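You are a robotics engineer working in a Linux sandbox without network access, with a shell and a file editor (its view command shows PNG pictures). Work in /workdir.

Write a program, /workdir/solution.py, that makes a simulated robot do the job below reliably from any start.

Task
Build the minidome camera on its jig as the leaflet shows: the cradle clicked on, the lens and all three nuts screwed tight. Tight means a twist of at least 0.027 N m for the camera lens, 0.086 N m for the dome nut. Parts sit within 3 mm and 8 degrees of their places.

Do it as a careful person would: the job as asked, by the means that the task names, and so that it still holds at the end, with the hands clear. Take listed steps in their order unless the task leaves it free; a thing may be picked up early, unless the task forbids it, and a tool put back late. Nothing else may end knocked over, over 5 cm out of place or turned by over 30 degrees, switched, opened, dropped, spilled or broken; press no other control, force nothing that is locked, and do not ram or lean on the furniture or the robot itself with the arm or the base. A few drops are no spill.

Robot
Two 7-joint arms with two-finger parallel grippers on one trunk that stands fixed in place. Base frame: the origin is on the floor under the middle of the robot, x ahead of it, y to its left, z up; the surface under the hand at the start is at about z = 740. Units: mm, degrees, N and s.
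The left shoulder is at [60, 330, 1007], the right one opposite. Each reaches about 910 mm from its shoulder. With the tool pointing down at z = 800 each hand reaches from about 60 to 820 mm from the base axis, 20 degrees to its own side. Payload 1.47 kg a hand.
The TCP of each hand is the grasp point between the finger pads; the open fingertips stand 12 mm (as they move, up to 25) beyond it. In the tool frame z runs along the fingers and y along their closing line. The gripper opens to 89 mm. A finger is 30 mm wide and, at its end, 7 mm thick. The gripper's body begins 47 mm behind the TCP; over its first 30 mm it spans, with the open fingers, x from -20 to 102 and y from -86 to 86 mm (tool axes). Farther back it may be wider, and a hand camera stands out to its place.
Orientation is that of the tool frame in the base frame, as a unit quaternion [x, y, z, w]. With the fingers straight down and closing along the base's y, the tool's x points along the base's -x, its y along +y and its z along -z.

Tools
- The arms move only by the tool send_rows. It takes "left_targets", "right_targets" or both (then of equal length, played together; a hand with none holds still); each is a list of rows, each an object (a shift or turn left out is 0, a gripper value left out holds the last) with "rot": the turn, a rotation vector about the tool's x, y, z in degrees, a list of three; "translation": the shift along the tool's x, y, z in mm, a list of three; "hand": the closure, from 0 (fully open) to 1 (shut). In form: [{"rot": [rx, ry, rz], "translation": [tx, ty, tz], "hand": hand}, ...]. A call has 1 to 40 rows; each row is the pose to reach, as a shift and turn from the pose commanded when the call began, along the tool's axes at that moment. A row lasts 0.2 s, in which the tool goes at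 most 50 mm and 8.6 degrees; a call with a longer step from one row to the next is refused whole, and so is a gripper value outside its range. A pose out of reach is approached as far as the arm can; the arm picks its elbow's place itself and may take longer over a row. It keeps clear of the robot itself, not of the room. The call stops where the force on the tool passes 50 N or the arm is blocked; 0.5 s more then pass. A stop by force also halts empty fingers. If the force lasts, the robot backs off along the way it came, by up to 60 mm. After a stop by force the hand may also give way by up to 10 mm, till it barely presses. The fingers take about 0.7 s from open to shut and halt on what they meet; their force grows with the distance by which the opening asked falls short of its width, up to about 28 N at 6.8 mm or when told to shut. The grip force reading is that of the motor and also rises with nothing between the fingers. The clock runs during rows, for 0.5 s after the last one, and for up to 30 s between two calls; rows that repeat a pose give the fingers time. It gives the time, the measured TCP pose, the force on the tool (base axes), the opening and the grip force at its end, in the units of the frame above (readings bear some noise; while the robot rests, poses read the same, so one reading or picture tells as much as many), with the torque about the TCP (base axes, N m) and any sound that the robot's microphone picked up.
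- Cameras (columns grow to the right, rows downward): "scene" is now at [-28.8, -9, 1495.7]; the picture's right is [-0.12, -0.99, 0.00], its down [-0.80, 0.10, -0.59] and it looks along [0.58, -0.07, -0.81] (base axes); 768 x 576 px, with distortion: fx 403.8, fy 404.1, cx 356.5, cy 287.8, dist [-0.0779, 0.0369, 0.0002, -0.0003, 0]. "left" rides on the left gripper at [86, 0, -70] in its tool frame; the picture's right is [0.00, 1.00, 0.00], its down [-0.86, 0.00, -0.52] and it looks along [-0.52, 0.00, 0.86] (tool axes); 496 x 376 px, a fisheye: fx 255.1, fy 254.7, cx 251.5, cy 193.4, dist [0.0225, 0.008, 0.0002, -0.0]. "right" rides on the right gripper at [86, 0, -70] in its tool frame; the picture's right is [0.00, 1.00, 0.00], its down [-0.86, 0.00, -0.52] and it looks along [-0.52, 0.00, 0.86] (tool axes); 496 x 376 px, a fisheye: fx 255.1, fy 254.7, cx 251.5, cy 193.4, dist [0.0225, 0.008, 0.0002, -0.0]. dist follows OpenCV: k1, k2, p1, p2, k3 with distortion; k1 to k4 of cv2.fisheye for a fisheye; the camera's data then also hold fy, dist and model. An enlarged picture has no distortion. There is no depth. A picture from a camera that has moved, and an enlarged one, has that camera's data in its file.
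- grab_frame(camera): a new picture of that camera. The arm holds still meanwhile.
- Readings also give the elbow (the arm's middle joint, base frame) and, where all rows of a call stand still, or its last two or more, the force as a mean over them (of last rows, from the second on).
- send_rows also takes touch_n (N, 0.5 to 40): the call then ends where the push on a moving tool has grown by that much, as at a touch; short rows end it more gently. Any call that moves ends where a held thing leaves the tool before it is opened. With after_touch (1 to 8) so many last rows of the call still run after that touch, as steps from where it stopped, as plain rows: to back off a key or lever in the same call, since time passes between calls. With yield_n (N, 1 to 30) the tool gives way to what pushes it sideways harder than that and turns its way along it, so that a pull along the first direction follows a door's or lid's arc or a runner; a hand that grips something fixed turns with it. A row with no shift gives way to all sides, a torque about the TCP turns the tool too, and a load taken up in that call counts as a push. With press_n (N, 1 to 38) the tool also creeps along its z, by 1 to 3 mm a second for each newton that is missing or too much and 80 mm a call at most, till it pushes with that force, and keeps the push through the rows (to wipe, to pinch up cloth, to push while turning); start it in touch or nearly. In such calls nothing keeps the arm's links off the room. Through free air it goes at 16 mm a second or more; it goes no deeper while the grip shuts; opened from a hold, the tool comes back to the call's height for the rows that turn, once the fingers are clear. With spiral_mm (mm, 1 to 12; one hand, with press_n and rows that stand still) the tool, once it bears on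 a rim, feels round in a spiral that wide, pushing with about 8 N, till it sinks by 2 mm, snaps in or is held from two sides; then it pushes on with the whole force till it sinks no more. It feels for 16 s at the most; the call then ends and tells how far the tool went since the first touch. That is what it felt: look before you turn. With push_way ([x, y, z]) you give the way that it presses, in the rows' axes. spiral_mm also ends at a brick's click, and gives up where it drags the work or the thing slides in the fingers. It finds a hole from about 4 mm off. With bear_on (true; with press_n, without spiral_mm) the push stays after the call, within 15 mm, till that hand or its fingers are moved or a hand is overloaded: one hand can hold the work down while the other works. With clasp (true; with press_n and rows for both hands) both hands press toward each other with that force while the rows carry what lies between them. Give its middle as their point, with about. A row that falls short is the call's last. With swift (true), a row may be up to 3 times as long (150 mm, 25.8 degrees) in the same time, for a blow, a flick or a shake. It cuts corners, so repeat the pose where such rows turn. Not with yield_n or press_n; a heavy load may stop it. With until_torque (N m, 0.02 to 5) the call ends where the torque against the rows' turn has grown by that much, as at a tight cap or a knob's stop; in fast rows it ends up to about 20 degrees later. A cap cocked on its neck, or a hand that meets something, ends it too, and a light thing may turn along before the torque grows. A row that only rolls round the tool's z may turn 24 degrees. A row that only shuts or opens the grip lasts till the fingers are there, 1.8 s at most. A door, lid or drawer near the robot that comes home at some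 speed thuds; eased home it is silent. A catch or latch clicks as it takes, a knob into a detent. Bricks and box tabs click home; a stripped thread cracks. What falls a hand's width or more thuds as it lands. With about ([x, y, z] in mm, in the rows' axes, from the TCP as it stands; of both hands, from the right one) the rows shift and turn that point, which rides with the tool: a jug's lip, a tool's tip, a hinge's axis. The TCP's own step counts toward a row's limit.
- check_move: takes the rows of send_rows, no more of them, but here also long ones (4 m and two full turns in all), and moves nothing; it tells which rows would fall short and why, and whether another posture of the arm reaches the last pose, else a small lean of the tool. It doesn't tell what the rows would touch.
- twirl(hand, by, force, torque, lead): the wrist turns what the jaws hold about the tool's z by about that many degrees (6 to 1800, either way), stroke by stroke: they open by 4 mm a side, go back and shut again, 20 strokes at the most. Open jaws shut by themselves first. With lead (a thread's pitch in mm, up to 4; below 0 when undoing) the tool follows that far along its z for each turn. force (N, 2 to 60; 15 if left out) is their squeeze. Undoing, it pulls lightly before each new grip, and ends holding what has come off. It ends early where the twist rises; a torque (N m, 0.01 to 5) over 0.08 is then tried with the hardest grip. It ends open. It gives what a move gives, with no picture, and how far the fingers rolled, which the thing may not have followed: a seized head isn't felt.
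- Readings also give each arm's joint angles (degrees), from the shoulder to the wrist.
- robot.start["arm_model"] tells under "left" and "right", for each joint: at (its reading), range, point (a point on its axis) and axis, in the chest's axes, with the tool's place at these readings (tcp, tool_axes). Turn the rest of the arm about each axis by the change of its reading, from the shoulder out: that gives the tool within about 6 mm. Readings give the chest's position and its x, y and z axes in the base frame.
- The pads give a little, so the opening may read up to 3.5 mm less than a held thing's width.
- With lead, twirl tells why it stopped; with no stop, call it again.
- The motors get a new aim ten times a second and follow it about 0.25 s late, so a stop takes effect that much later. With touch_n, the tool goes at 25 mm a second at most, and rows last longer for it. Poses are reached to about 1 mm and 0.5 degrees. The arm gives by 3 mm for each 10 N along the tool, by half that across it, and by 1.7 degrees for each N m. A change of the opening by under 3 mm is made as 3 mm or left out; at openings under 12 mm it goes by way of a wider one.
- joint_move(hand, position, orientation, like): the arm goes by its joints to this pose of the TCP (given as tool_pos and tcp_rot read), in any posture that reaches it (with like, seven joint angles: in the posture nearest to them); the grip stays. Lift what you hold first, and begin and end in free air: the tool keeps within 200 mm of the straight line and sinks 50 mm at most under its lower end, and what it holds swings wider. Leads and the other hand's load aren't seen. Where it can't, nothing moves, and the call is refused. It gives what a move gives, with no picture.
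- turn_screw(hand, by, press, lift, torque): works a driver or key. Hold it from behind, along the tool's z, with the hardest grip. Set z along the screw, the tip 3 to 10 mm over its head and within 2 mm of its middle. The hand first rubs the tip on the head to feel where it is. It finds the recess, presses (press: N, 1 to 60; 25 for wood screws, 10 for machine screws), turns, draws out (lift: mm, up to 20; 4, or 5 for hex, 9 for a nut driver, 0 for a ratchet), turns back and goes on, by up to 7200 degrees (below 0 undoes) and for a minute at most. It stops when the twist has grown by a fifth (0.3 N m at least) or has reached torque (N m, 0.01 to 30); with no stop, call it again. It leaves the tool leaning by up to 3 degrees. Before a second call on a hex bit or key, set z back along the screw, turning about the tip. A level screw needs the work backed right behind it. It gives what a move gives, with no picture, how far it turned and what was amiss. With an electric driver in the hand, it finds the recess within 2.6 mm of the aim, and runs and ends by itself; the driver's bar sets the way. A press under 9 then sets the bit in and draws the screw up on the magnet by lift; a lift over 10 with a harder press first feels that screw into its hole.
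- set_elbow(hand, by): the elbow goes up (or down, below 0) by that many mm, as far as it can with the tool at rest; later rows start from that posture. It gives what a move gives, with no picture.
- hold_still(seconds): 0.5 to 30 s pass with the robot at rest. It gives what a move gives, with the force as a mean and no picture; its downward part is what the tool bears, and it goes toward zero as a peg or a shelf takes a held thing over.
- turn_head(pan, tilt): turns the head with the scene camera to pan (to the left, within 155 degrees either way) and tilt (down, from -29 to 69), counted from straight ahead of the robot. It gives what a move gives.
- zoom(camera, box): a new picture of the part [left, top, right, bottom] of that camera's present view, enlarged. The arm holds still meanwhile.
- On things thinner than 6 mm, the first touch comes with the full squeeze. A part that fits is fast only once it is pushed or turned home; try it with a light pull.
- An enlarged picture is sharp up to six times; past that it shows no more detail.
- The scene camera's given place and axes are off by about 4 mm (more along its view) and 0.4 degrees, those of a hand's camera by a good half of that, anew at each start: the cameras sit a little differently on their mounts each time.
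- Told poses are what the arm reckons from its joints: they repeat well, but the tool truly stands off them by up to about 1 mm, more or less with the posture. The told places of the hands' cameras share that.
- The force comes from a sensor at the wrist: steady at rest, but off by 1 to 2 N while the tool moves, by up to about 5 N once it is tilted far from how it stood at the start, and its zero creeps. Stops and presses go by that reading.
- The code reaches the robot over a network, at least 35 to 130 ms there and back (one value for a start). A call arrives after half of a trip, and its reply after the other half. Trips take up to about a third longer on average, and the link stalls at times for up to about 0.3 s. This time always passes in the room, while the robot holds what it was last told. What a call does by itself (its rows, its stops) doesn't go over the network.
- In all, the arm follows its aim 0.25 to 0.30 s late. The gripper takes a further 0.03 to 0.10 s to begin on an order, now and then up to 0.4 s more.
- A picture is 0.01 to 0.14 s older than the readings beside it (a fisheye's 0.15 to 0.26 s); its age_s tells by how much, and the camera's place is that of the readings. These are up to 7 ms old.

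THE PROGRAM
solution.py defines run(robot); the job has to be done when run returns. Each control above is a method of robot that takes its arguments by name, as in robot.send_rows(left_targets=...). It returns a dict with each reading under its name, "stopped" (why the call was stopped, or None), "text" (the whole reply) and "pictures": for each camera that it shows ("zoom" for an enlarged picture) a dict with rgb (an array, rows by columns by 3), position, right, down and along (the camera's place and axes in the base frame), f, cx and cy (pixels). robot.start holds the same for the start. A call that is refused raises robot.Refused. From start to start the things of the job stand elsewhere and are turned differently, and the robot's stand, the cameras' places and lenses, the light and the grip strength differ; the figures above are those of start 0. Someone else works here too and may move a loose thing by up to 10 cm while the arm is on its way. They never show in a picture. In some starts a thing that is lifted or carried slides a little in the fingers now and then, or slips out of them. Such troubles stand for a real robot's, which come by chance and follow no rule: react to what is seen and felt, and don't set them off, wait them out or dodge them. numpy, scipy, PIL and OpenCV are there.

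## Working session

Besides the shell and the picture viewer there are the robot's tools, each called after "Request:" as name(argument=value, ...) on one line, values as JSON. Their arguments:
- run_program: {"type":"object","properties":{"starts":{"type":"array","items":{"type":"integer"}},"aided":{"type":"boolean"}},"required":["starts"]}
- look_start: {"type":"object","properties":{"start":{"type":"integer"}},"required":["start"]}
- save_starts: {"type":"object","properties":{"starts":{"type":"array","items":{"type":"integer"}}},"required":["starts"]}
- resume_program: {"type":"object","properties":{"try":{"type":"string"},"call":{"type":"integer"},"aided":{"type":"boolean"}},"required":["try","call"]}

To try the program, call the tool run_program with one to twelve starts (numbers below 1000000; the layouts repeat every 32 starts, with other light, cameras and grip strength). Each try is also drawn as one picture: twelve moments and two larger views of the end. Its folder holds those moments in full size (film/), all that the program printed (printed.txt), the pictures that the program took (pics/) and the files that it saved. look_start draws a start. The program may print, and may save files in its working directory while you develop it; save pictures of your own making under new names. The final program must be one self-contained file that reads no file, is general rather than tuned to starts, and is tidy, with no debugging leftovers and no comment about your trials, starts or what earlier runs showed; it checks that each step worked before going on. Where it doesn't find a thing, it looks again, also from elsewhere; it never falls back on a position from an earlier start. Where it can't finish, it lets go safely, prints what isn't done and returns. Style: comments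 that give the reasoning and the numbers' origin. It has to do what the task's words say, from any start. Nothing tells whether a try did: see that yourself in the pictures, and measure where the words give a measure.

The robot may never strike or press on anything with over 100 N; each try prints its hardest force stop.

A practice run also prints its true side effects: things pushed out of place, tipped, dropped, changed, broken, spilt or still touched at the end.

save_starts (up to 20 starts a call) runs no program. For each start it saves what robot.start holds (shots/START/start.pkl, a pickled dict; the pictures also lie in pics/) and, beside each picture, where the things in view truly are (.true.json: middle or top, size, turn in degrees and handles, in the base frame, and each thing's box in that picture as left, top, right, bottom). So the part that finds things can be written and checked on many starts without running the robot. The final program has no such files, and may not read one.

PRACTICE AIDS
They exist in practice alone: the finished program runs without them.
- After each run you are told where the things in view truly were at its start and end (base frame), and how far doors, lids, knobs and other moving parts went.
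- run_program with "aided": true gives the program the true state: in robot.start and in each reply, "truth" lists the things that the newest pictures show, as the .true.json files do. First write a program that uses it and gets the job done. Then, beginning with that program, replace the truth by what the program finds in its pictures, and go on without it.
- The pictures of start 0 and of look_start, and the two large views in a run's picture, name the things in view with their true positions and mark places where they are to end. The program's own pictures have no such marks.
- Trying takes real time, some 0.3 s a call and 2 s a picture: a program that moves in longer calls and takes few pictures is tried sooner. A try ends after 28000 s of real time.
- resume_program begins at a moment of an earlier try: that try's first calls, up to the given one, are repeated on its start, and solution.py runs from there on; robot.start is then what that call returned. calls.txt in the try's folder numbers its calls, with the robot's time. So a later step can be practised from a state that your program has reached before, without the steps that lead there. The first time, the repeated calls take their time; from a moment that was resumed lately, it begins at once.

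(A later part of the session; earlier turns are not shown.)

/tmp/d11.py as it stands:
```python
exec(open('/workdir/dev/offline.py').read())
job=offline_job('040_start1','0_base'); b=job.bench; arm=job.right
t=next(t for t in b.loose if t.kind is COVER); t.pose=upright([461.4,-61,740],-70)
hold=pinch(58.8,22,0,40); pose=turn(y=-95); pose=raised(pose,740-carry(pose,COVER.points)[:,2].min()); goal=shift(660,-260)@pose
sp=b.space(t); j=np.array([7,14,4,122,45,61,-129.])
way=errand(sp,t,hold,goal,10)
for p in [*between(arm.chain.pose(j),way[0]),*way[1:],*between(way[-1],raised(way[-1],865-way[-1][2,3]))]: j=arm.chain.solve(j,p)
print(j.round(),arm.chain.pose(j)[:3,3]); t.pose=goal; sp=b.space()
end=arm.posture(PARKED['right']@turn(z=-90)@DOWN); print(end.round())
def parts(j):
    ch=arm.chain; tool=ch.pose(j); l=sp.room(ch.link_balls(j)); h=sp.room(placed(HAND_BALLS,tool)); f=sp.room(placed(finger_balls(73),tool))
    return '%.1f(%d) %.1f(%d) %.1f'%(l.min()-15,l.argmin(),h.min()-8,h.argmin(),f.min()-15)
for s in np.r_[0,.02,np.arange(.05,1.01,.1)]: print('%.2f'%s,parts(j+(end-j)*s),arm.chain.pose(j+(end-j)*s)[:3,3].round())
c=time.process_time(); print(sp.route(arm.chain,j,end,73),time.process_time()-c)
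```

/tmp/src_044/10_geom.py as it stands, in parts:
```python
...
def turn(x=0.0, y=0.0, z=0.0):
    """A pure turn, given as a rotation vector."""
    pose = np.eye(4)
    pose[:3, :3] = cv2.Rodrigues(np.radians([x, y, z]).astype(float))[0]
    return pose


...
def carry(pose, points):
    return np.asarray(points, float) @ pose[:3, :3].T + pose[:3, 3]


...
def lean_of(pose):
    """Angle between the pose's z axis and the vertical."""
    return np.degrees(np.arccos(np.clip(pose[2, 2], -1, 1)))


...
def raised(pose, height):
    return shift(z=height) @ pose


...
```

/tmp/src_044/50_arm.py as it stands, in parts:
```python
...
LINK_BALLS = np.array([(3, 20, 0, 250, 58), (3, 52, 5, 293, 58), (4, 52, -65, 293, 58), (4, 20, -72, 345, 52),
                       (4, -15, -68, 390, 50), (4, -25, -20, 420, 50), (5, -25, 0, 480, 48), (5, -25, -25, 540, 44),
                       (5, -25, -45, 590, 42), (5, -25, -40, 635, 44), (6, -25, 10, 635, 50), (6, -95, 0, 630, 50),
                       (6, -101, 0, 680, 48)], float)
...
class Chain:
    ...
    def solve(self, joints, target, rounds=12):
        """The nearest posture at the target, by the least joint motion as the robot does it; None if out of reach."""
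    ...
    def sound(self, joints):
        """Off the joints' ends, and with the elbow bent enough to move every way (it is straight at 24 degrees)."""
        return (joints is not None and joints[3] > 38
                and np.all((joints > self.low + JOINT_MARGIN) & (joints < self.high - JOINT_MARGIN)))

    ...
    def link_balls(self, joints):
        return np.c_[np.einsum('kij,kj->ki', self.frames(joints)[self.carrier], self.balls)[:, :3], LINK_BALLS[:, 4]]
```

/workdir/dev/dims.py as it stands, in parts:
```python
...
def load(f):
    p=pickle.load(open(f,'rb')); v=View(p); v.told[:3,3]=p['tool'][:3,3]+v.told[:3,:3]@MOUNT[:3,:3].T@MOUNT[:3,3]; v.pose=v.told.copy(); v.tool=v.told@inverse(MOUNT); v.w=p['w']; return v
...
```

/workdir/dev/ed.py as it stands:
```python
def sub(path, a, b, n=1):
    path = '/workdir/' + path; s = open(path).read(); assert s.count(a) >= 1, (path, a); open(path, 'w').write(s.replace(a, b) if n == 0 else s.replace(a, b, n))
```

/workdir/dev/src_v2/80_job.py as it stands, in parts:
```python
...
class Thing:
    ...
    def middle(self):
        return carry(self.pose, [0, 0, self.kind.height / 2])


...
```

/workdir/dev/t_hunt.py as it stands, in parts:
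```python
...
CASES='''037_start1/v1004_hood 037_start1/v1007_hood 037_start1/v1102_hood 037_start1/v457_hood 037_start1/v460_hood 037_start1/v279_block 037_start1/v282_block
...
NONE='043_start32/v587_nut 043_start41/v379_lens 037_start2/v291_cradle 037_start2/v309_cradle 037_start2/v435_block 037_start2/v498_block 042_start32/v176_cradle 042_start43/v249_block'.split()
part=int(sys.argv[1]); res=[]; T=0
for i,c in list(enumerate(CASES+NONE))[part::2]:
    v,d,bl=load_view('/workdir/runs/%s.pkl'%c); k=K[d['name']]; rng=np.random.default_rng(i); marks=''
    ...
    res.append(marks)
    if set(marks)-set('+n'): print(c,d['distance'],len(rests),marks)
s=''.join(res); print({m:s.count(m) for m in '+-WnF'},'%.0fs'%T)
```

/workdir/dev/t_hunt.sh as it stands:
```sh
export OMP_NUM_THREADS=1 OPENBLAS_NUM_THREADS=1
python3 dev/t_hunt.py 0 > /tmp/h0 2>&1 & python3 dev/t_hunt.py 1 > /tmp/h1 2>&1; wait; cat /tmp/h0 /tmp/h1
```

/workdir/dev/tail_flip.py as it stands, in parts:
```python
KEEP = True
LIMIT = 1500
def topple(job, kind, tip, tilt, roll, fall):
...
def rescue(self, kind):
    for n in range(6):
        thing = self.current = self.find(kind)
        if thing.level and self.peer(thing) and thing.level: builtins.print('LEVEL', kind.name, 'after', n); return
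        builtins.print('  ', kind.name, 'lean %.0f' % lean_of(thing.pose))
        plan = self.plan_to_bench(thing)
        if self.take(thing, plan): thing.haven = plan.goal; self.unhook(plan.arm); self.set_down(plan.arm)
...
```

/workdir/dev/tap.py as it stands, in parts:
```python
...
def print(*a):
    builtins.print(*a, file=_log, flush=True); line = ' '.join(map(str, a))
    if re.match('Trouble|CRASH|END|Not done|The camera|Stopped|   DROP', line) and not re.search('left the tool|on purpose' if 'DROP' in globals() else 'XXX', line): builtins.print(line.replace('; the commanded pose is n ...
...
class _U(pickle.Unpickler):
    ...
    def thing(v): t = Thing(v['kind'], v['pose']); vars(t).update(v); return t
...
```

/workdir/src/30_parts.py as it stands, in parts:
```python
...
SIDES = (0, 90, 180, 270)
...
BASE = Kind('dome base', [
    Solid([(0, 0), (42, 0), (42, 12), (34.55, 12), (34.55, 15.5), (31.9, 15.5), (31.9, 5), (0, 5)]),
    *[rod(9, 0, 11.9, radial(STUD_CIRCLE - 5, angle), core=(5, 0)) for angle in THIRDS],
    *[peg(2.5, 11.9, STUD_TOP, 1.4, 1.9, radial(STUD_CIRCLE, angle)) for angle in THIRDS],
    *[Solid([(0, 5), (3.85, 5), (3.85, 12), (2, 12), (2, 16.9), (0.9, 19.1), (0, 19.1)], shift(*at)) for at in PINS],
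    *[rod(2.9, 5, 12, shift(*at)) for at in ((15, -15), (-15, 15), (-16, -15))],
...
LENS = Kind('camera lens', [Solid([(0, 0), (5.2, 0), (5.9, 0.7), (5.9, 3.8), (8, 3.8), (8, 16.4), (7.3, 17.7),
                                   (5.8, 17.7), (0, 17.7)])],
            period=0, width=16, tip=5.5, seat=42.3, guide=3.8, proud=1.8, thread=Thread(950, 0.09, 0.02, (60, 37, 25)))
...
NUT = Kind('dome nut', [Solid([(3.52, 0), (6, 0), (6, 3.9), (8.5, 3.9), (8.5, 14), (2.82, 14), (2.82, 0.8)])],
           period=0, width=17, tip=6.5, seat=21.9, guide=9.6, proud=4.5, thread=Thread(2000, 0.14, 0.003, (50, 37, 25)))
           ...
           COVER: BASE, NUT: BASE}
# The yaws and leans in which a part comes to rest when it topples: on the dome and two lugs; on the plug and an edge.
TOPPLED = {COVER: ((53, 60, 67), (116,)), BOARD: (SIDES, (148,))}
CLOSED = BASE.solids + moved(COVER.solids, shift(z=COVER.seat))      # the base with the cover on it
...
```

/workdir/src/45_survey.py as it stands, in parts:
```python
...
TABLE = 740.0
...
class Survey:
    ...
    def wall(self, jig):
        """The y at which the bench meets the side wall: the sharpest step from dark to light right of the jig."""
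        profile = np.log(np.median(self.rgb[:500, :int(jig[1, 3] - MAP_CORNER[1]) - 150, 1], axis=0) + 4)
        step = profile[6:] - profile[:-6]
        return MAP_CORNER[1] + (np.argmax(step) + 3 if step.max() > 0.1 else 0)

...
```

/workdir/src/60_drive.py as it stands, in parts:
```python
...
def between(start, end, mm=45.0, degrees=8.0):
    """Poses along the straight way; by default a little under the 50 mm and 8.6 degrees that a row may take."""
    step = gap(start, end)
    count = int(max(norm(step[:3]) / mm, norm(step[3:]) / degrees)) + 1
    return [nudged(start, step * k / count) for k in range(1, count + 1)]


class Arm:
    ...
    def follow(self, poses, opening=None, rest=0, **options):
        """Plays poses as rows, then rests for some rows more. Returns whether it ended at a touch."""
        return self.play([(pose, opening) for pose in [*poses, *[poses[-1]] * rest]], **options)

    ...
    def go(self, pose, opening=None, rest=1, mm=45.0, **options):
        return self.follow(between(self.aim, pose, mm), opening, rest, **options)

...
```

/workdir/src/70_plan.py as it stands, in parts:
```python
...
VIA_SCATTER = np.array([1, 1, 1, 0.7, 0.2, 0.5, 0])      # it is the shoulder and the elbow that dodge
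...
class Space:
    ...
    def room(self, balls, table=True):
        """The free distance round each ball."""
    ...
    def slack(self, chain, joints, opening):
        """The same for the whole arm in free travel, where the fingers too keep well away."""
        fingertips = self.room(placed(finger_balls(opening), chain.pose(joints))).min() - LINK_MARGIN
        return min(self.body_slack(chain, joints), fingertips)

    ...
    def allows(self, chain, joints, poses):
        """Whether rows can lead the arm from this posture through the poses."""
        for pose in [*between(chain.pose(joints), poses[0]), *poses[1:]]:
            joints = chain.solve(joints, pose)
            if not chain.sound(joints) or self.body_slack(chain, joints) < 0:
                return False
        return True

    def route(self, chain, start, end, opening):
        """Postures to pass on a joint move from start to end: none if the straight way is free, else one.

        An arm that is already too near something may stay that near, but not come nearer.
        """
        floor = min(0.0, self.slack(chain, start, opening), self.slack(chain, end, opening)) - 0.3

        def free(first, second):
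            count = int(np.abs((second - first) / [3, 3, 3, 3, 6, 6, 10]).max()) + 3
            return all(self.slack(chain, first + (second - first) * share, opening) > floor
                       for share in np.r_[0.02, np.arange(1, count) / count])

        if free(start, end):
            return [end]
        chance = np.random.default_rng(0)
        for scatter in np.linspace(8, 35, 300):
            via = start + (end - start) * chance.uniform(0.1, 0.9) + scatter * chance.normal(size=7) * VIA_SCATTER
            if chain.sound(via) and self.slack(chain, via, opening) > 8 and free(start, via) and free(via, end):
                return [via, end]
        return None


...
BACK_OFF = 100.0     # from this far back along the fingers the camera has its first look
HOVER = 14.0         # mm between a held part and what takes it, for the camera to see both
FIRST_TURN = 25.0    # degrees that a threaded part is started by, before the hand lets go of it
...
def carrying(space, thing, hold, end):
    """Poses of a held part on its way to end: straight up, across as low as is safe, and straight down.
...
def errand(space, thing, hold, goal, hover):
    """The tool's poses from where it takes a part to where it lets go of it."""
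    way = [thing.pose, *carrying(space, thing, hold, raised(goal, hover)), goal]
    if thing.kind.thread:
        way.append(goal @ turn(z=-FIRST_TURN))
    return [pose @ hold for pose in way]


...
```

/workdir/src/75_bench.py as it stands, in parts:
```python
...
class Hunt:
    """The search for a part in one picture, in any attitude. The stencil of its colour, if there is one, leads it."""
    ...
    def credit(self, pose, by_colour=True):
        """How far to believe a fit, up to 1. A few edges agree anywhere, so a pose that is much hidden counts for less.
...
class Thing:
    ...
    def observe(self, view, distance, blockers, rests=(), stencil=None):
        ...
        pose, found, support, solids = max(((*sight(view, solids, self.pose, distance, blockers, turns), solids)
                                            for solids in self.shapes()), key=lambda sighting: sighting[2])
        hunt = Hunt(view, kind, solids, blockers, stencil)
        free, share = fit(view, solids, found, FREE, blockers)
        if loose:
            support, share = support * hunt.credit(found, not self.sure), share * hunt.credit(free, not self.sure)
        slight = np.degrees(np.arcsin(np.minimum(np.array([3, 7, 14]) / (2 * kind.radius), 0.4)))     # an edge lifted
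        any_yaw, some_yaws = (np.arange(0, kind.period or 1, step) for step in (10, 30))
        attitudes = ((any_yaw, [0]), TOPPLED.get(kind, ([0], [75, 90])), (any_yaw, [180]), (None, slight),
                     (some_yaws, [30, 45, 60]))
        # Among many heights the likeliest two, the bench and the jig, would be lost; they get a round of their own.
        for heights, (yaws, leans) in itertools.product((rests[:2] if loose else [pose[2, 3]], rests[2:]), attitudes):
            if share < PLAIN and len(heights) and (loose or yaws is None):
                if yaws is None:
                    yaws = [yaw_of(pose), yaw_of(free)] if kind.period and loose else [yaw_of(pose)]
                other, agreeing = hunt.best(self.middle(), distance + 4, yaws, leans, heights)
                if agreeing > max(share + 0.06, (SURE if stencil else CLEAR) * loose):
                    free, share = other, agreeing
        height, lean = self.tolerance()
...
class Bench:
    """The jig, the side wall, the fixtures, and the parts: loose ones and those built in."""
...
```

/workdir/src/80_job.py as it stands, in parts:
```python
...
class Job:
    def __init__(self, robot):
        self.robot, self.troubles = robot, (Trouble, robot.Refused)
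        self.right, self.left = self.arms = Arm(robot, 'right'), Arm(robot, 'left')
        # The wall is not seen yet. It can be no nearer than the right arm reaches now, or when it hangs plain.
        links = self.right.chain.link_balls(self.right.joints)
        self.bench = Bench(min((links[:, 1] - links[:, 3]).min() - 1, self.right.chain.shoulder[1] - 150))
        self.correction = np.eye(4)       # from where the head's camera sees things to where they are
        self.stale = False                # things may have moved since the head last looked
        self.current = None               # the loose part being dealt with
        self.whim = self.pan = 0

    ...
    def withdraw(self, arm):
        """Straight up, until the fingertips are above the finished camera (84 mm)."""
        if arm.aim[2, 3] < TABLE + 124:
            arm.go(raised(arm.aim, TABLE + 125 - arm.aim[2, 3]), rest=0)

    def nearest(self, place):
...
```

```bash
cd /workdir; cat > /tmp/e1.py <<'E'
exec(open('dev/ed.py').read())
sub('src/70_plan.py', '''        chance = np.random.default_rng(0)
        for scatter in np.linspace(8, 35, 300):
            via = start + (end - start) * chance.uniform(0.1, 0.9) + scatter * chance.normal(size=7) * VIA_SCATTER
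            if chain.sound(via) and self.slack(chain, via, opening) > 8 and free(start, via) and free(via, end):
                return [via, end]
        return None
''', '''        chance, firsts, lasts = np.random.default_rng(0), [], []
        for scatter in np.linspace(8, 35, 300):
            via = start + (end - start) * chance.uniform(0.1, 0.9) + scatter * chance.normal(size=7) * VIA_SCATTER
            if chain.sound(via) and self.slack(chain, via, opening) > 8:
                first, last = free(start, via), free(via, end)
                if first and last:
                    return [via, end]
                firsts, lasts = firsts + [via] * first, lasts + [via] * last
        return next(([*vias, end] for vias in itertools.product(firsts, lasts) if free(*vias)), None)
''')
sub('src/70_plan.py', "none if the straight way is free, else one.", "none if the straight way is free, else one or two.")
sub('src/70_plan.py', '''    """The tool's poses from where it takes a part to where it lets go of it."""
    way = [thing.pose, *carrying(space, thing, hold, raised(goal, hover)), goal]
    if thing.kind.thread:
        way.append(goal @ turn(z=-FIRST_TURN))
    return [pose @ hold for pose in way]
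''', '''    """The tool's poses from where it takes a part to where it lets go of it, and on up out of the way."""
    way = [thing.pose, *carrying(space, thing, hold, raised(goal, hover)), goal]
    if thing.kind.thread:
        way.append(goal @ turn(z=-FIRST_TURN))
    way = [pose @ hold for pose in way]
    return way + between(way[-1], raised(way[-1], max(ALOFT - way[-1][2, 3], 0)))
''')
sub('src/70_plan.py', '''HOVER = 14.0 ''', '''ALOFT = TABLE + 125  # with the TCP this high, the fingertips are above the finished camera
HOVER = 14.0 ''')
sub('src/80_job.py', '''        """Straight up, until the fingertips are above the finished camera (84 mm)."""
        if arm.aim[2, 3] < TABLE + 124:
            arm.go(raised(arm.aim, TABLE + 125 - arm.aim[2, 3]), rest=0)
''', '''        """Straight up, as far as the elbow has room."""
        space, way = self.bench.space(lenience=10), between(arm.aim, raised(arm.aim, ALOFT - arm.aim[2, 3]))
        while len(way) > 1 and not space.allows(arm.chain, arm.joints, way):
            way.pop()
        if arm.aim[2, 3] < ALOFT - 1:
            arm.follow(way)
''')
sub('src/30_parts.py', "BOARD: (SIDES, (148,))}", "BOARD: (SIDES, (90, 148))}")
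sub('src/30_parts.py', "# The yaws and leans in which a part comes to rest when it topples: on the dome and two lugs; on the plug and an edge.", "# The yaws and leans in which the odd-shaped parts come to rest when they topple.")
E
python3 /tmp/e1.py; OMP_NUM_THREADS=1 python3 /tmp/d11.py | tail -2;  grep -n "blots 83" -A3 runs/045_start33/log.txt | cut -c1-100; python3 dev/mos.py pics/a.png 2 s=400 runs/045_start33/b083.jpg runs/045_start33/o084.jpg runs/045_start36/b191.jpg runs/045_start36/o192.jpg
```

```text
0.95 0.4(2) 98.9(9) 138.2 [ 393. -315. 1155.]
[array([ 72.05,  47.67, -76.26, 134.89, -29.24, -31.55, -99.11]), array([ 16.41,  -8.68,  -8.06, 115.56,  -5.4 ,  66.36, -88.59]), array([  4.94, -31.08,  -0.  , 110.04,   0.  , 101.04, -85.06])] 1.6811956559999999
78:      blots 83 [[423.0, -193.0, 744.0]]
79-      see 84 ir loose MISSING [ 422.67 -192.53  740.  ] moved [0. 0. 0. 0.] | L 0.53 z+1.0 F 0.53
80-      see 85 ir loose ok ASKEW 180.0 [ 423.17 -192.29  748.51] moved [ 0.53  0.48  8.51 -0.  ] | 
81-   plan right tilt 122 0.1s yaw 40 -> 45 goal [ 414.21 -165.78  779.15] [ 37.  71. -19.  40.   2.
```

View /workdir/pics/a.png

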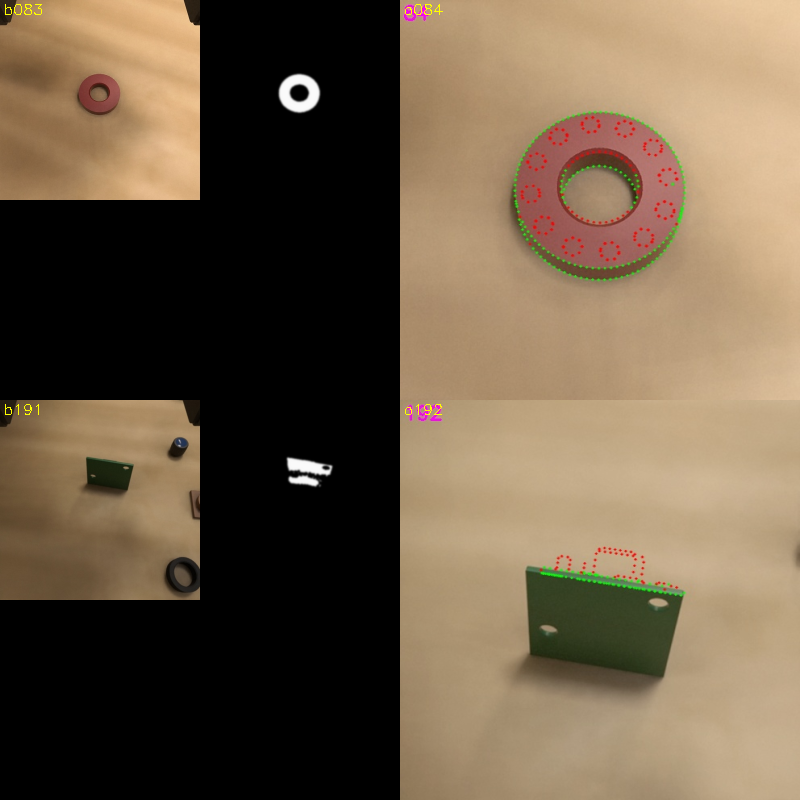

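```bash
cd /workdir; cat > /tmp/e1.py <<'E'
exec(open('dev/ed.py').read())
sub('src/70_plan.py', '''    """The tool's poses from where it takes a part to where it lets go of it, and on up out of the way."""''', '''    """The tool's poses from where it takes a part to where it lets go of it."""''')
sub('src/70_plan.py', '''    way = [pose @ hold for pose in way]
    return way + between(way[-1], raised(way[-1], max(ALOFT - way[-1][2, 3], 0)))
''', '''    return [pose @ hold for pose in way]
''')
sub('src/70_plan.py', '''ALOFT = TABLE + 125  # with the TCP this high, the fingertips are above the finished camera
''', '')
sub('src/80_job.py', '''        """Straight up, as far as the elbow has room."""
        space, way = self.bench.space(lenience=10), between(arm.aim, raised(arm.aim, ALOFT - arm.aim[2, 3]))
        while len(way) > 1 and not space.allows(arm.chain, arm.joints, way):
            way.pop()
        if arm.aim[2, 3] < ALOFT - 1:
            arm.follow(way)
''', '''        """Straight up until the fingertips are above the finished camera (84 mm), or the elbow nears the wall."""
        joints, rise = arm.joints, 0
        limit = min(self.bench.wall + 8, arm.chain.rightmost(joints))
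        while arm.aim[2, 3] + rise < TABLE + 120:
            if joints is not None:
                joints = arm.chain.solve(joints, raised(arm.aim, rise + 10))
            if joints is not None and arm.chain.rightmost(joints) < limit:
                break
            rise += 10
        if rise:
            arm.go(raised(arm.aim, rise), rest=0)
''')
sub('src/80_job.py', '''        links = self.right.chain.link_balls(self.right.joints)
        self.bench = Bench(min((links[:, 1] - links[:, 3]).min() - 1, self.right.chain.shoulder[1] - 150))
''', '''        self.bench = Bench(min(self.right.chain.rightmost(self.right.joints) - 1, self.right.chain.shoulder[1] - 150))
''')
sub('src/50_arm.py', '''self.balls)[:, :3], LINK_BALLS[:, 4]]
''', '''self.balls)[:, :3], LINK_BALLS[:, 4]]

    def rightmost(self, joints):
        """The least y that the links reach to."""
        return (self.link_balls(joints) @ [0, 1, 0, -1]).min()
''')
E
python3 /tmp/e1.py; export OMP_NUM_THREADS=1 OPENBLAS_NUM_THREADS=1; python3 /tmp/d6.py 045_start36/v192_board 045_start36/v193_board > /tmp/o1 2>&1 & sed "s#pics/a.png#pics/b.png#" /tmp/d6.py > /tmp/d6b.py;  python3 /tmp/d6b.py 042_start32/v584_nut 029_start13/v062_base 043_start41/v397_lens; wait; cat /tmp/o1; python3 - <<'E'
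__file__='/workdir/dev/lib.py'
exec(open('dev/lib.py').read())
T={g[14:-4]:p for g,p,s in pickle.load(open('/tmp/askew.pkl','rb'))}
for c,k in (('042_start32/v584_nut',NUT),('029_start13/v062_base',BASE)): print(c,Thing(k,T[c]).middle(),lean_of(T[c]))
p=pickle.load(open('/tmp/lens.pkl','rb')); print(Thing(LENS,p).middle(),lean_of(p))
E
```

```text
042_start32/v584_nut
True [796.32 -86.93 748.57] lean 91 0s
029_start13/v062_base
True [ 572.07 -120.5   768.67] lean 16 1s
043_start41/v397_lens
False [650.71 -69.4  822.35] lean 0 21s
045_start36/v192_board
   hunt [ 502. -273.  746.] 24.849242404917497 [ 90 148] -> [ 514. -271.  760.] lean 96 0.85 col 0.85 9.7s
True [ 514.79 -271.1   760.76] lean 96 14s
045_start36/v193_board
   hunt [ 533. -279.  746.] 44 [ 90 148] -> [ 514. -271.  759.] lean 96 0.78 col 0.78 11.3s
True [ 514.9  -271.02  760.76] lean 96 15s
042_start32/v584_nut [796.32 -86.93 748.77] 90.75795075379312
029_start13/v062_base [ 572.05 -120.48  768.55] 15.861087537401264
[658.8 -90.4 760. ] 90.0
```

```bash
cd /workdir; python3 - <<'E'
s=open('dev/t_hunt.py').read()
s=s.replace("for i,c in list(enumerate(CASES+NONE))[part::2]:","""if len(sys.argv)>2:
    _h=Hunt.best
    def best(self,place,within,yaws,leans,heights):
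        o=_h(self,place,within,yaws,leans,heights)
        if o[0] is not None: print('   hunt',place.round(),within,np.round(leans),heights,'->',carry(o[0],[0,0,self.kind.height/2]).round(),'lean %.0f %.2f col %.2f'%(lean_of(o[0]),o[1],self.credit(o[0])))
        return o
    Hunt.best=best
for i,c in [x for x in enumerate(CASES+NONE) if x[1] in sys.argv] or list(enumerate(CASES+NONE))[part::2]:""")
s=s.replace("print(c,d['distance'],len(rests),marks)","print(c,d['distance'],len(rests),marks,t.middle(),'lean %.0f'%lean_of(t.pose))")
open('dev/t_hunt.py','w').write(s)
E
export OMP_NUM_THREADS=1 OPENBLAS_NUM_THREADS=1; python3 dev/t_hunt.py 0 029_start13/v062_base > /tmp/o1 & python3 dev/t_hunt.py 0 042_start32/v584_nut 043_start41/v397_lens; wait; cat /tmp/o1
```

```text
   hunt [790. -92. 747.] 20 [0] [740. 752.] -> [799. -86. 753.] lean 11 0.47 col 1.00
   hunt [790. -92. 747.] 20 [75 90] [740. 752.] -> [799. -85. 747.] lean 90 0.76 col 1.00
042_start32/v584_nut 16 2 W [799.53 -84.56 748.46] lean 90
   hunt [681. -78. 761.] 44 [0] [740. 752.] -> [662. -91. 762.] lean 2 0.46 col 1.00
   hunt [681. -78. 761.] 44 [75 90] [740. 752.] -> [658. -88. 749.] lean 76 0.58 col 1.00
   hunt [681. -78. 761.] 44 [180] [740. 752.] -> [659. -91. 765.] lean 158 0.53 col 1.00
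   hunt [681. -78. 761.] 44 [11. 24. 24.] [740. 752.] -> [660. -90. 765.] lean 13 0.51 col 1.00
   hunt [681. -78. 761.] 44 [30 45 60] [740. 752.] -> [659. -91. 763.] lean 64 0.53 col 1.00
   hunt [681. -78. 761.] 44 [0] [764. 776. 788. 800.] -> [663. -92. 766.] lean 1 0.49 col 1.00
   hunt [681. -78. 761.] 44 [75 90] [764. 776. 788. 800.] -> [659. -90. 756.] lean 94 0.64 col 1.00
   hunt [681. -78. 761.] 44 [180] [764. 776. 788. 800.] -> [662. -94. 780.] lean 174 0.52 col 1.00
   hunt [681. -78. 761.] 44 [11. 24. 24.] [764. 776. 788. 800.] -> [662. -97. 788.] lean 15 0.52 col 1.00
   hunt [681. -78. 761.] 44 [30 45 60] [764. 776. 788. 800.] -> [664. -96. 779.] lean 80 0.59 col 1.00
043_start41/v397_lens 40 6 W [659.23 -89.61 755.9 ] lean 94
{'+': 0, '-': 0, 'W': 2, 'n': 0, 'F': 0} 30s
   hunt [ 566. -122.  756.] 20 [0] [740. 747.] -> [ 571. -121.  759.] lean 13 0.49 col 1.00
   hunt [ 566. -122.  756.] 20 [75 90] [740. 747.] -> [ 591. -132.  803.] lean 75 0.23 col 1.00
   hunt [ 566. -122.  756.] 20 [180] [740. 747.] -> [ 577. -120.  750.] lean 164 0.91 col 1.00
029_start13/v062_base 16 4 W [ 577.32 -120.29  749.72] lean 164
{'+': 0, '-': 0, 'W': 1, 'n': 0, 'F': 0} 34s
```

```bash
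cd /workdir; cat > /tmp/e1.py <<'E'
exec(open('dev/ed.py').read())
sub('src/75_bench.py', '''        attitudes = ((any_yaw, [0]), TOPPLED.get(kind, ([0], [75, 90])), (any_yaw, [180]), (None, slight),
                     (some_yaws, [30, 45, 60]))
''', '''        # Upside down comes last: a bare underside has few edges, and the outline of an upright part may match them.
        attitudes = ((any_yaw, [0]), (None, slight), TOPPLED.get(kind, ([0], [75, 90])), (some_yaws, [30, 45, 60]),
                     (any_yaw, [180]))
''')
E
python3 /tmp/e1.py; sed -i 's/^LIMIT = 1500/LIMIT = 1300/; s/if thing.level and self.peer(thing) and thing.level:/if thing.level: thing.sure = False; thing = self.current = self.peer(thing)\n        if thing.level:/' dev/tail_flip.py; python3 dev/build.py dev/tap.py dev/tail_flip.py; nohup sh dev/t_hunt.sh > /tmp/hunt.out 2>&1 &
```

```text
2334 lines
```

Request:
run_program(starts=[33,39])

```text
start 33: the program ran to its end; ended at 853 s after 389 calls; force stops 0; side effects: none; picture: runs/046_start33/film.png
truly, at the start (base frame, mm): dome base middle [396.0, 86.0, 756.0], turned -75.0 degrees; blue sealing ring middle [748.0, 151.0, 754.0], turned -90.0 degrees; camera board middle [621.0, 213.0, 746.0], turned 15.0 degrees; sensor block middle [529.0, 334.0, 750.0], turned -146.0 degrees; infrared ring middle [788.0, -149.0, 744.0], turned -62.0 degrees; lens hood middle [493.0, -310.0, 745.0], turned 61.0 degrees; dome cover middle [673.0, -210.0, 768.0], turned -100.0 degrees; sensor cradle middle [562.0, 256.0, 749.0], turned 90.0 degrees; camera lens middle [668.0, 106.0, 749.0], turned 149.0 degrees; dome nut middle [776.0, -362.0, 747.0], turned 165.0 degrees; dome nut middle [506.0, -360.0, 747.0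], turned 90.0 degrees; dome nut middle [579.0, -405.0, 747.0], turned -21.0 degrees; yellow network plug middle [661.0, 426.0, 746.0], turned -90.0 degrees
truly, at the end (base frame, mm): dome base middle [396.0, 86.0, 756.0], turned -75.0 degrees; blue sealing ring middle [748.0, 151.0, 754.0], turned -90.0 degrees; camera board middle [621.0, 213.0, 746.0], turned 15.0 degrees; sensor block middle [529.0, 334.0, 750.0], turned -146.0 degrees; infrared ring middle [425.0, -195.0, 744.0], turned 19.0 degrees; lens hood middle [493.0, -310.0, 745.0], turned 61.0 degrees; dome cover middle [640.0, -232.0, 765.0], turned 176.0 degrees; sensor cradle middle [562.0, 256.0, 749.0], turned 90.0 degrees; camera lens middle [668.0, 106.0, 749.0], turned 149.0 degrees; dome nut middle [776.0, -362.0, 747.0], turned 165.0 degrees; dome nut middle [506.0, -360.0, 747.0], turned 90.0 degrees; dome nut middle [579.0, -405.0, 747.0], turned -21.0 degrees
TOPPLED infrared ring [ 420.   -160.    781.35]
   infrared ring lean 180
LEVEL infrared ring after 1
TOPPLED dome cover [ 660.   -260.    803.22]
Trouble: the dome cover is nowhere to be seen
Trouble: the dome cover is nowhere to be seen
Trouble: the dome cover is nowhere to be seen
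Trouble: the dome cover is nowhere to be seen
Trouble: the dome cover is nowhere to be seen
Trouble: the dome cover is nowhere to be seen
Not done: the dome base, the sealing ring, the camera board, the sensor cradle, the sensor block, the camera l
END t 853 real 1301

start 39: the program ran to its end; ended at 705 s after 316 calls; force stops 0; side effects: none; picture: runs/046_start39/film.png
truly, at the start (base frame, mm): dome base middle [612.0, 276.0, 756.0], turned -171.0 degrees; blue sealing ring middle [748.0, 151.0, 754.0], turned -90.0 degrees; camera board middle [657.0, 143.0, 746.0], turned -162.0 degrees; sensor block middle [510.0, 16.0, 750.0], turned -171.0 degrees; infrared ring middle [716.0, -371.0, 744.0], turned -55.0 degrees; lens hood middle [609.0, -426.0, 745.0], turned -142.0 degrees; dome cover middle [562.0, -304.0, 768.0], turned 161.0 degrees; sensor cradle middle [786.0, 364.0, 749.0], turned -117.0 degrees; camera lens middle [746.0, -38.0, 749.0], turned 49.0 degrees; dome nut middle [634.0, -159.0, 747.0], turned 99.0 degrees; dome nut middle [439.0, -316.0, 747.0], turned -79.0 degrees; dome nut middle [776.0, -100.0, 747.0], turned 46.0 degrees
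truly, at the end (base frame, mm): dome base middle [612.0, 276.0, 756.0], turned -171.0 degrees; blue sealing ring middle [748.0, 151.0, 754.0], turned -90.0 degrees; camera board middle [357.0, 127.0, 746.0], turned 42.0 degrees; sensor block middle [510.0, 16.0, 750.0], turned -171.0 degrees; infrared ring middle [427.0, -194.0, 744.0], turned 29.0 degrees; lens hood middle [609.0, -426.0, 745.0], turned -142.0 degrees; dome cover middle [493.0, -285.0, 768.0], turned 160.0 degrees; sensor cradle middle [786.0, 364.0, 749.0], turned -117.0 degrees; camera lens middle [746.0, -38.0, 749.0], turned 49.0 degrees; dome nut middle [634.0, -159.0, 747.0], turned 99.0 degrees; dome nut middle [439.0, -316.0, 747.0], turned -79.0 degrees; dome nut middle [776.0, -100.0, 747.0], turned 46.0 degrees
TOPPLED infrared ring [ 440.   -140.    781.35]
   infrared ring lean 180
LEVEL infrared ring after 1
Trouble (topple) the dome cover is not where it was
LEVEL dome cover after 0
TOPPLED camera board [440.   100.   781.88]
Trouble: the camera board is nowhere to be seen
Trouble: the camera board is nowhere to be seen
   camera board lean 96
Trouble: the camera board is not where it was
   camera board lean 161
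   camera board lean 180
LEVEL camera board after 2
Not done: the dome base, the sealing ring, the camera board, the sensor cradle, the sensor block, the camera l
END t 704 real 1110
```

```bash
cd /workdir; cat /tmp/hunt.out; grep -v -E "^ +[0-9]+ +[0-9]+s " runs/046_start33/log.txt | cut -c1-250 | awk '/== rescue cover/{f=1} f' | head -24; grep -v -E "^ +[0-9]+ +[0-9]+s " runs/046_start39/log.txt | cut -c1-250 | awk '/== rescue board/{f=1} f' | head -24
```

```text
043_start41/v397_lens 40 6 W [659.23 -89.61 755.9 ] lean 94
{'+': 25, '-': 0, 'W': 1, 'n': 4, 'F': 0} 457s
042_start32/v584_nut 16 2 W [799.53 -84.56 748.46] lean 90
{'+': 25, '-': 0, 'W': 1, 'n': 4, 'F': 0} 420s
== rescue cover after call 152 t 286 real 304
   stock base(394,85) ring(751,151) board(624,213) ir(425,-197) nut(578,-407) nut(776,-365) nut(505,-362) cradle(564,256) block(531,335) hood(492,-311) lens(671,105) MISSING wall -485
      see 169 cover loose MISSING ASKEW 0.0 [652.09 -40.02 752.  ] moved [0. 0. 0. 0.] | L 0.17 z+3.8 F 0.18 z+13.7 l8.6 S 0.21 z-9.8 l4.6 S 0.21 z+17.0 l5.0 S 0.36 z+24.0 l126.5 S 0.16 z+53.5 l60.5 S 0.17 z+39.1 l166.4 | 43.1s
Trouble: the dome cover is nowhere to be seen
   stock base(394,85) ring(751,151) board(624,213) ir(425,-197) nut(578,-407) nut(776,-365) nut(505,-362) cradle(564,256) block(531,335) hood(492,-311) lens(671,105) MISSING wall -485
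      see 206 cover loose MISSING ASKEW 0.0 [652.09 -40.02 752.  ] moved [0. 0. 0. 0.] | L 0.18 z+2.7 F 0.17 z+3.6 l5.9 S 0.22 z+5.6 l6.8 S 0.21 z-5.0 l8.1 S 0.51 z+63.7 l121.7 S 0.26 z+18.1 l44.7 S 0.22 z+59.5 l179.6 | 43.2s
      see 216 cover loose MISSING [ 679.32 -282.7   740.  ] moved [0. 0. 0. 0.] | L 0.32 z+2.1 F 0.26 z+3.4 l3.4 S 0.38 z-6.6 l7.9 S 0.36 z-0.6 l4.9 S 0.42 z+39.6 l120.6 S 0.28 z+42.5 l46.2 S 0.30 z+56.7 l172.1 | 52.4s
Trouble: the dome cover is nowhere to be seen
   stock base(394,85) ring(751,151) board(624,213) ir(425,-197) nut(578,-407) nut(776,-365) nut(505,-362) cradle(564,256) block(531,335) hood(492,-311) lens(671,105) MISSING wall -485
      see 247 cover loose MISSING ASKEW 0.0 [652.09 -40.02 752.  ] moved [0. 0. 0. 0.] | L 0.13 z-2.1 F 0.14 z+1.5 l7.7 S 0.25 z-14.9 l8.3 S 0.19 z-3.0 l5.9 S 0.46 z+35.1 l118.3 S 0.24 z+25.0 l59.5 S 0.18 z+50.5 l177.0 | 35.3s
Trouble: the dome cover is nowhere to be seen
   stock base(394,85) ring(751,151) board(624,213) ir(425,-197) nut(578,-407) nut(776,-365) nut(505,-362) cradle(564,256) block(531,335) hood(492,-311) lens(671,105) MISSING wall -485
      see 284 cover loose MISSING ASKEW 0.0 [652.09 -40.02 752.  ] moved [0. 0. 0. 0.] | L 0.16 z+2.1 F 0.14 z+4.7 l5.6 S 0.21 z-9.9 l3.5 S 0.20 z+10.8 l9.1 S 0.28 z+45.9 l121.7 S 0.19 z+33.6 l19.3 S 0.16 z+55.3 l178.7 | 40.6s
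Trouble: the dome cover is nowhere to be seen
   stock base(394,85) ring(751,151) board(624,213) ir(425,-197) nut(578,-407) nut(776,-365) nut(505,-362) cradle(564,256) block(531,335) hood(492,-311) lens(671,105) MISSING wall -485
      see 321 cover loose MISSING ASKEW 0.0 [652.09 -40.02 752.  ] moved [0. 0. 0. 0.] | L 0.16 z-0.3 F 0.19 z+3.0 l5.1 S 0.22 z+2.9 l4.2 S 0.25 z-2.7 l9.3 S 0.47 z+59.8 l122.3 S 0.28 z+15.5 l38.1 S 0.21 z+56.4 l178.7 | 42.4s
      see 331 cover loose MISSING [ 679.84 -281.96  740.  ] moved [0. 0. 0. 0.] | L 0.32 z-8.3 F 0.33 z-8.3 l4.4 S 0.34 z-1.2 l5.2 S 0.37 z-1.5 l5.3 S 0.28 z+52.4 l116.5 S 0.29 z+29.8 l45.2 S 0.27 z+55.3 l176.2 | 47.8s
Trouble: the dome cover is nowhere to be seen
   stock base(394,85) ring(751,151) board(624,213) ir(425,-197) nut(578,-407) nut(776,-365) nut(505,-362) cradle(564,256) block(531,335) hood(492,-311) lens(671,105) MISSING wall -485
      see 362 cover loose MISSING ASKEW 0.0 [652.09 -40.02 752.  ] moved [0. 0. 0. 0.] | L 0.13 z-1.8 F 0.14 z-0.5 l1.0 S 0.25 z+4.9 l2.8 S 0.25 z+5.1 l3.1 S 0.47 z+44.9 l118.8 S 0.23 z+22.1 l59.1 S 0.18 z+43.4 l176.2 | 45.1s
Trouble: the dome cover is nowhere to be seen
Not done: the dome base, the sealing ring, the camera board, the sensor cradle, the sensor block, the camera lens, the infrared ring, the lens hood, the dome cover, the dome nut, the dome nut, the dome nut, tightening the nuts
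END t 853 real 1301
== rescue board after call 159 t 294 real 382
   stock base(609,277) cover(496,-278) ring(748,151) ir(426,-197) nut(439,-319) nut(634,-161) nut(777,-101) cradle(785,365) block(509,14) hood(610,-429) lens(440,105) MISSING wall -486
      see 175 board loose MISSING ASKEW 0.0 [650.47 -40.29 752.  ] moved [0. 0. 0. 0.] | L 0.11 z+3.8 F 0.10 z+1.4 l6.3 S 0.14 z+1.3 l5.6 S 0.15 z+2.9 l34.1 S 0.34 z+19.3 l157.8 S 0.19 z+4.6 l22.5 S 0.24 z+13.7 l175.2 | 40.2s
Trouble: the camera board is nowhere to be seen
   stock base(609,277) cover(496,-278) ring(748,151) ir(426,-197) nut(439,-319) nut(634,-161) nut(777,-101) cradle(785,365) block(509,14) hood(610,-429) lens(440,105) MISSING wall -486
      see 212 board loose MISSING ASKEW 0.0 [650.47 -40.29 752.  ] moved [0. 0. 0. 0.] | L 0.15 z-3.0 F 0.18 z-4.3 l7.9 S 0.16 z-16.5 l10.3 S 0.17 z-6.3 l3.1 S 0.33 z+15.3 l148.4 S 0.20 z+23.2 l35.2 S 0.34 z+19.5 l175.9 | 44.7s
Trouble: the camera board is nowhere to be seen
   stock base(609,277) cover(496,-278) ring(748,151) ir(426,-197) nut(439,-319) nut(634,-161) nut(777,-101) cradle(785,365) block(509,14) hood(610,-429) lens(746,-39) MISSING wall -486
      see 249 board loose MISSING ASKEW 0.0 [650.47 -40.29 752.  ] moved [0. 0. 0. 0.] | L 0.11 z+0.8 F 0.11 z+2.2 l3.3 S 0.16 z-13.2 l13.4 S 0.14 z-19.7 l9.6 S 0.46 z+14.6 l150.8 S 0.25 z+12.7 l40.0 S 0.24 z+9.6 l162.1 | 38.2s
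      see 257 board loose ok ASKEW 95.7 [440.46 100.23 761.4 ] moved [  6.55 -53.71  21.4   96.03] | L 0.17 z-3.7 F 0.15 z-3.4 l2.2 S 0.26 z+5.9 l5.5 S 0.22 z-2.5 l7.5 S 0.81 z+20.7 l95.7 | 23.0s
   plan left tilt 81 0.1s yaw -45 -> -135 goal [464.33 124.33 749.16] [ 29. -13.  -1. 152.   9.  27. 156.] 
      see 260 board loose ok ASKEW 96.2 [440.55  99.29 761.42] moved [ 0.09 -0.94  0.01 -0.06] | L 0.86 z-0.5 F 0.88 z-0.3 l0.5 | 0.4s
      see 262 board loose MISSING ASKEW 96.2 [440.55  99.29 761.42] moved [0. 0. 0. 0.] | L 0.24 z+0.8 F 0.25 z+0.8 l0.8 S 0.16 z-10.3 l98.5 S 0.15 z-16.4 l105.1 S 0.51 z-0.5 l12.1 S 0.30 z-8.8 l126.0 S 0.19 z+3.5 l82.6 | 42.5s
Trouble: the camera board is not where it was
   stock base(609,277) cover(496,-278) ring(748,151) ir(426,-197) nut(439,-319) nut(634,-161) nut(777,-101) cradle(785,365) block(509,14) hood(610,-429) lens(746,-39) board?(413,133)  wall -486
      blots 278 [[414.0, 129.0, 761.0]]
      see 279 board loose ok ASKEW 161.4 [412.06 130.35 753.52] moved [  -6.09    5.3    -7.89 -111.09] | L 0.39 z-1.3 F 0.42 z-5.4 l5.1 S 0.44 z-11.0 l95.7 S 0.35 z-10.8 l95.7 S 0.73 z-5.3 l67.2 | 21.4s
   plan right tilt 146 0.1s yaw -19 -> -135 goal [370.55 130.55 765.76] [ 64.  23.  -3. 105. -18.  50. -89.] 
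      see 283 board loose ok ASKEW 179.8 [409.15 132.5  752.03] moved [ -2.91   2.15  -1.5  -91.76] | L 0.28 z-0.8 F 0.48 z-4.8 l6.0 S 0.35 z-3.5 l161.5 S 0.32 z-3.5 l161.4 S 0.54 z-5.3 l31.3 S 0.22 z-2.6 l126.5 S 0.76 z-1.6 l18.6 | 41.7s
   plan left tilt 122 0.1s yaw 53 -> 45 goal [371.82 131.83 780.21] [  -8.   34.    3.  107.   38.   86. -151.] 
      see 287 board loose ok ASKEW 179.6 [410.   133.92 752.06] moved [0.85 1.42 0.03 0.01] | L 0.88 z-0.9 F 0.89 z-0.1 l0.6 | 0.4s
      see 289 board loose ok ASKEW 179.8 [409.7  133.92 752.02] moved [-0.3   0.   -0.03  0.1 ] | L 0.83 z-0.5 F 0.81 z-0.2 l0.5 | 0.4s
      lowered to -3.3
   stock base(609,277) cover(496,-278) ring(748,151) board(354,124) ir(426,-197) nut(439,-319) nut(634,-161) nut(777,-101) cradle(785,365) block(509,14) hood(610,-429) lens(746,-39)  wall -486
```

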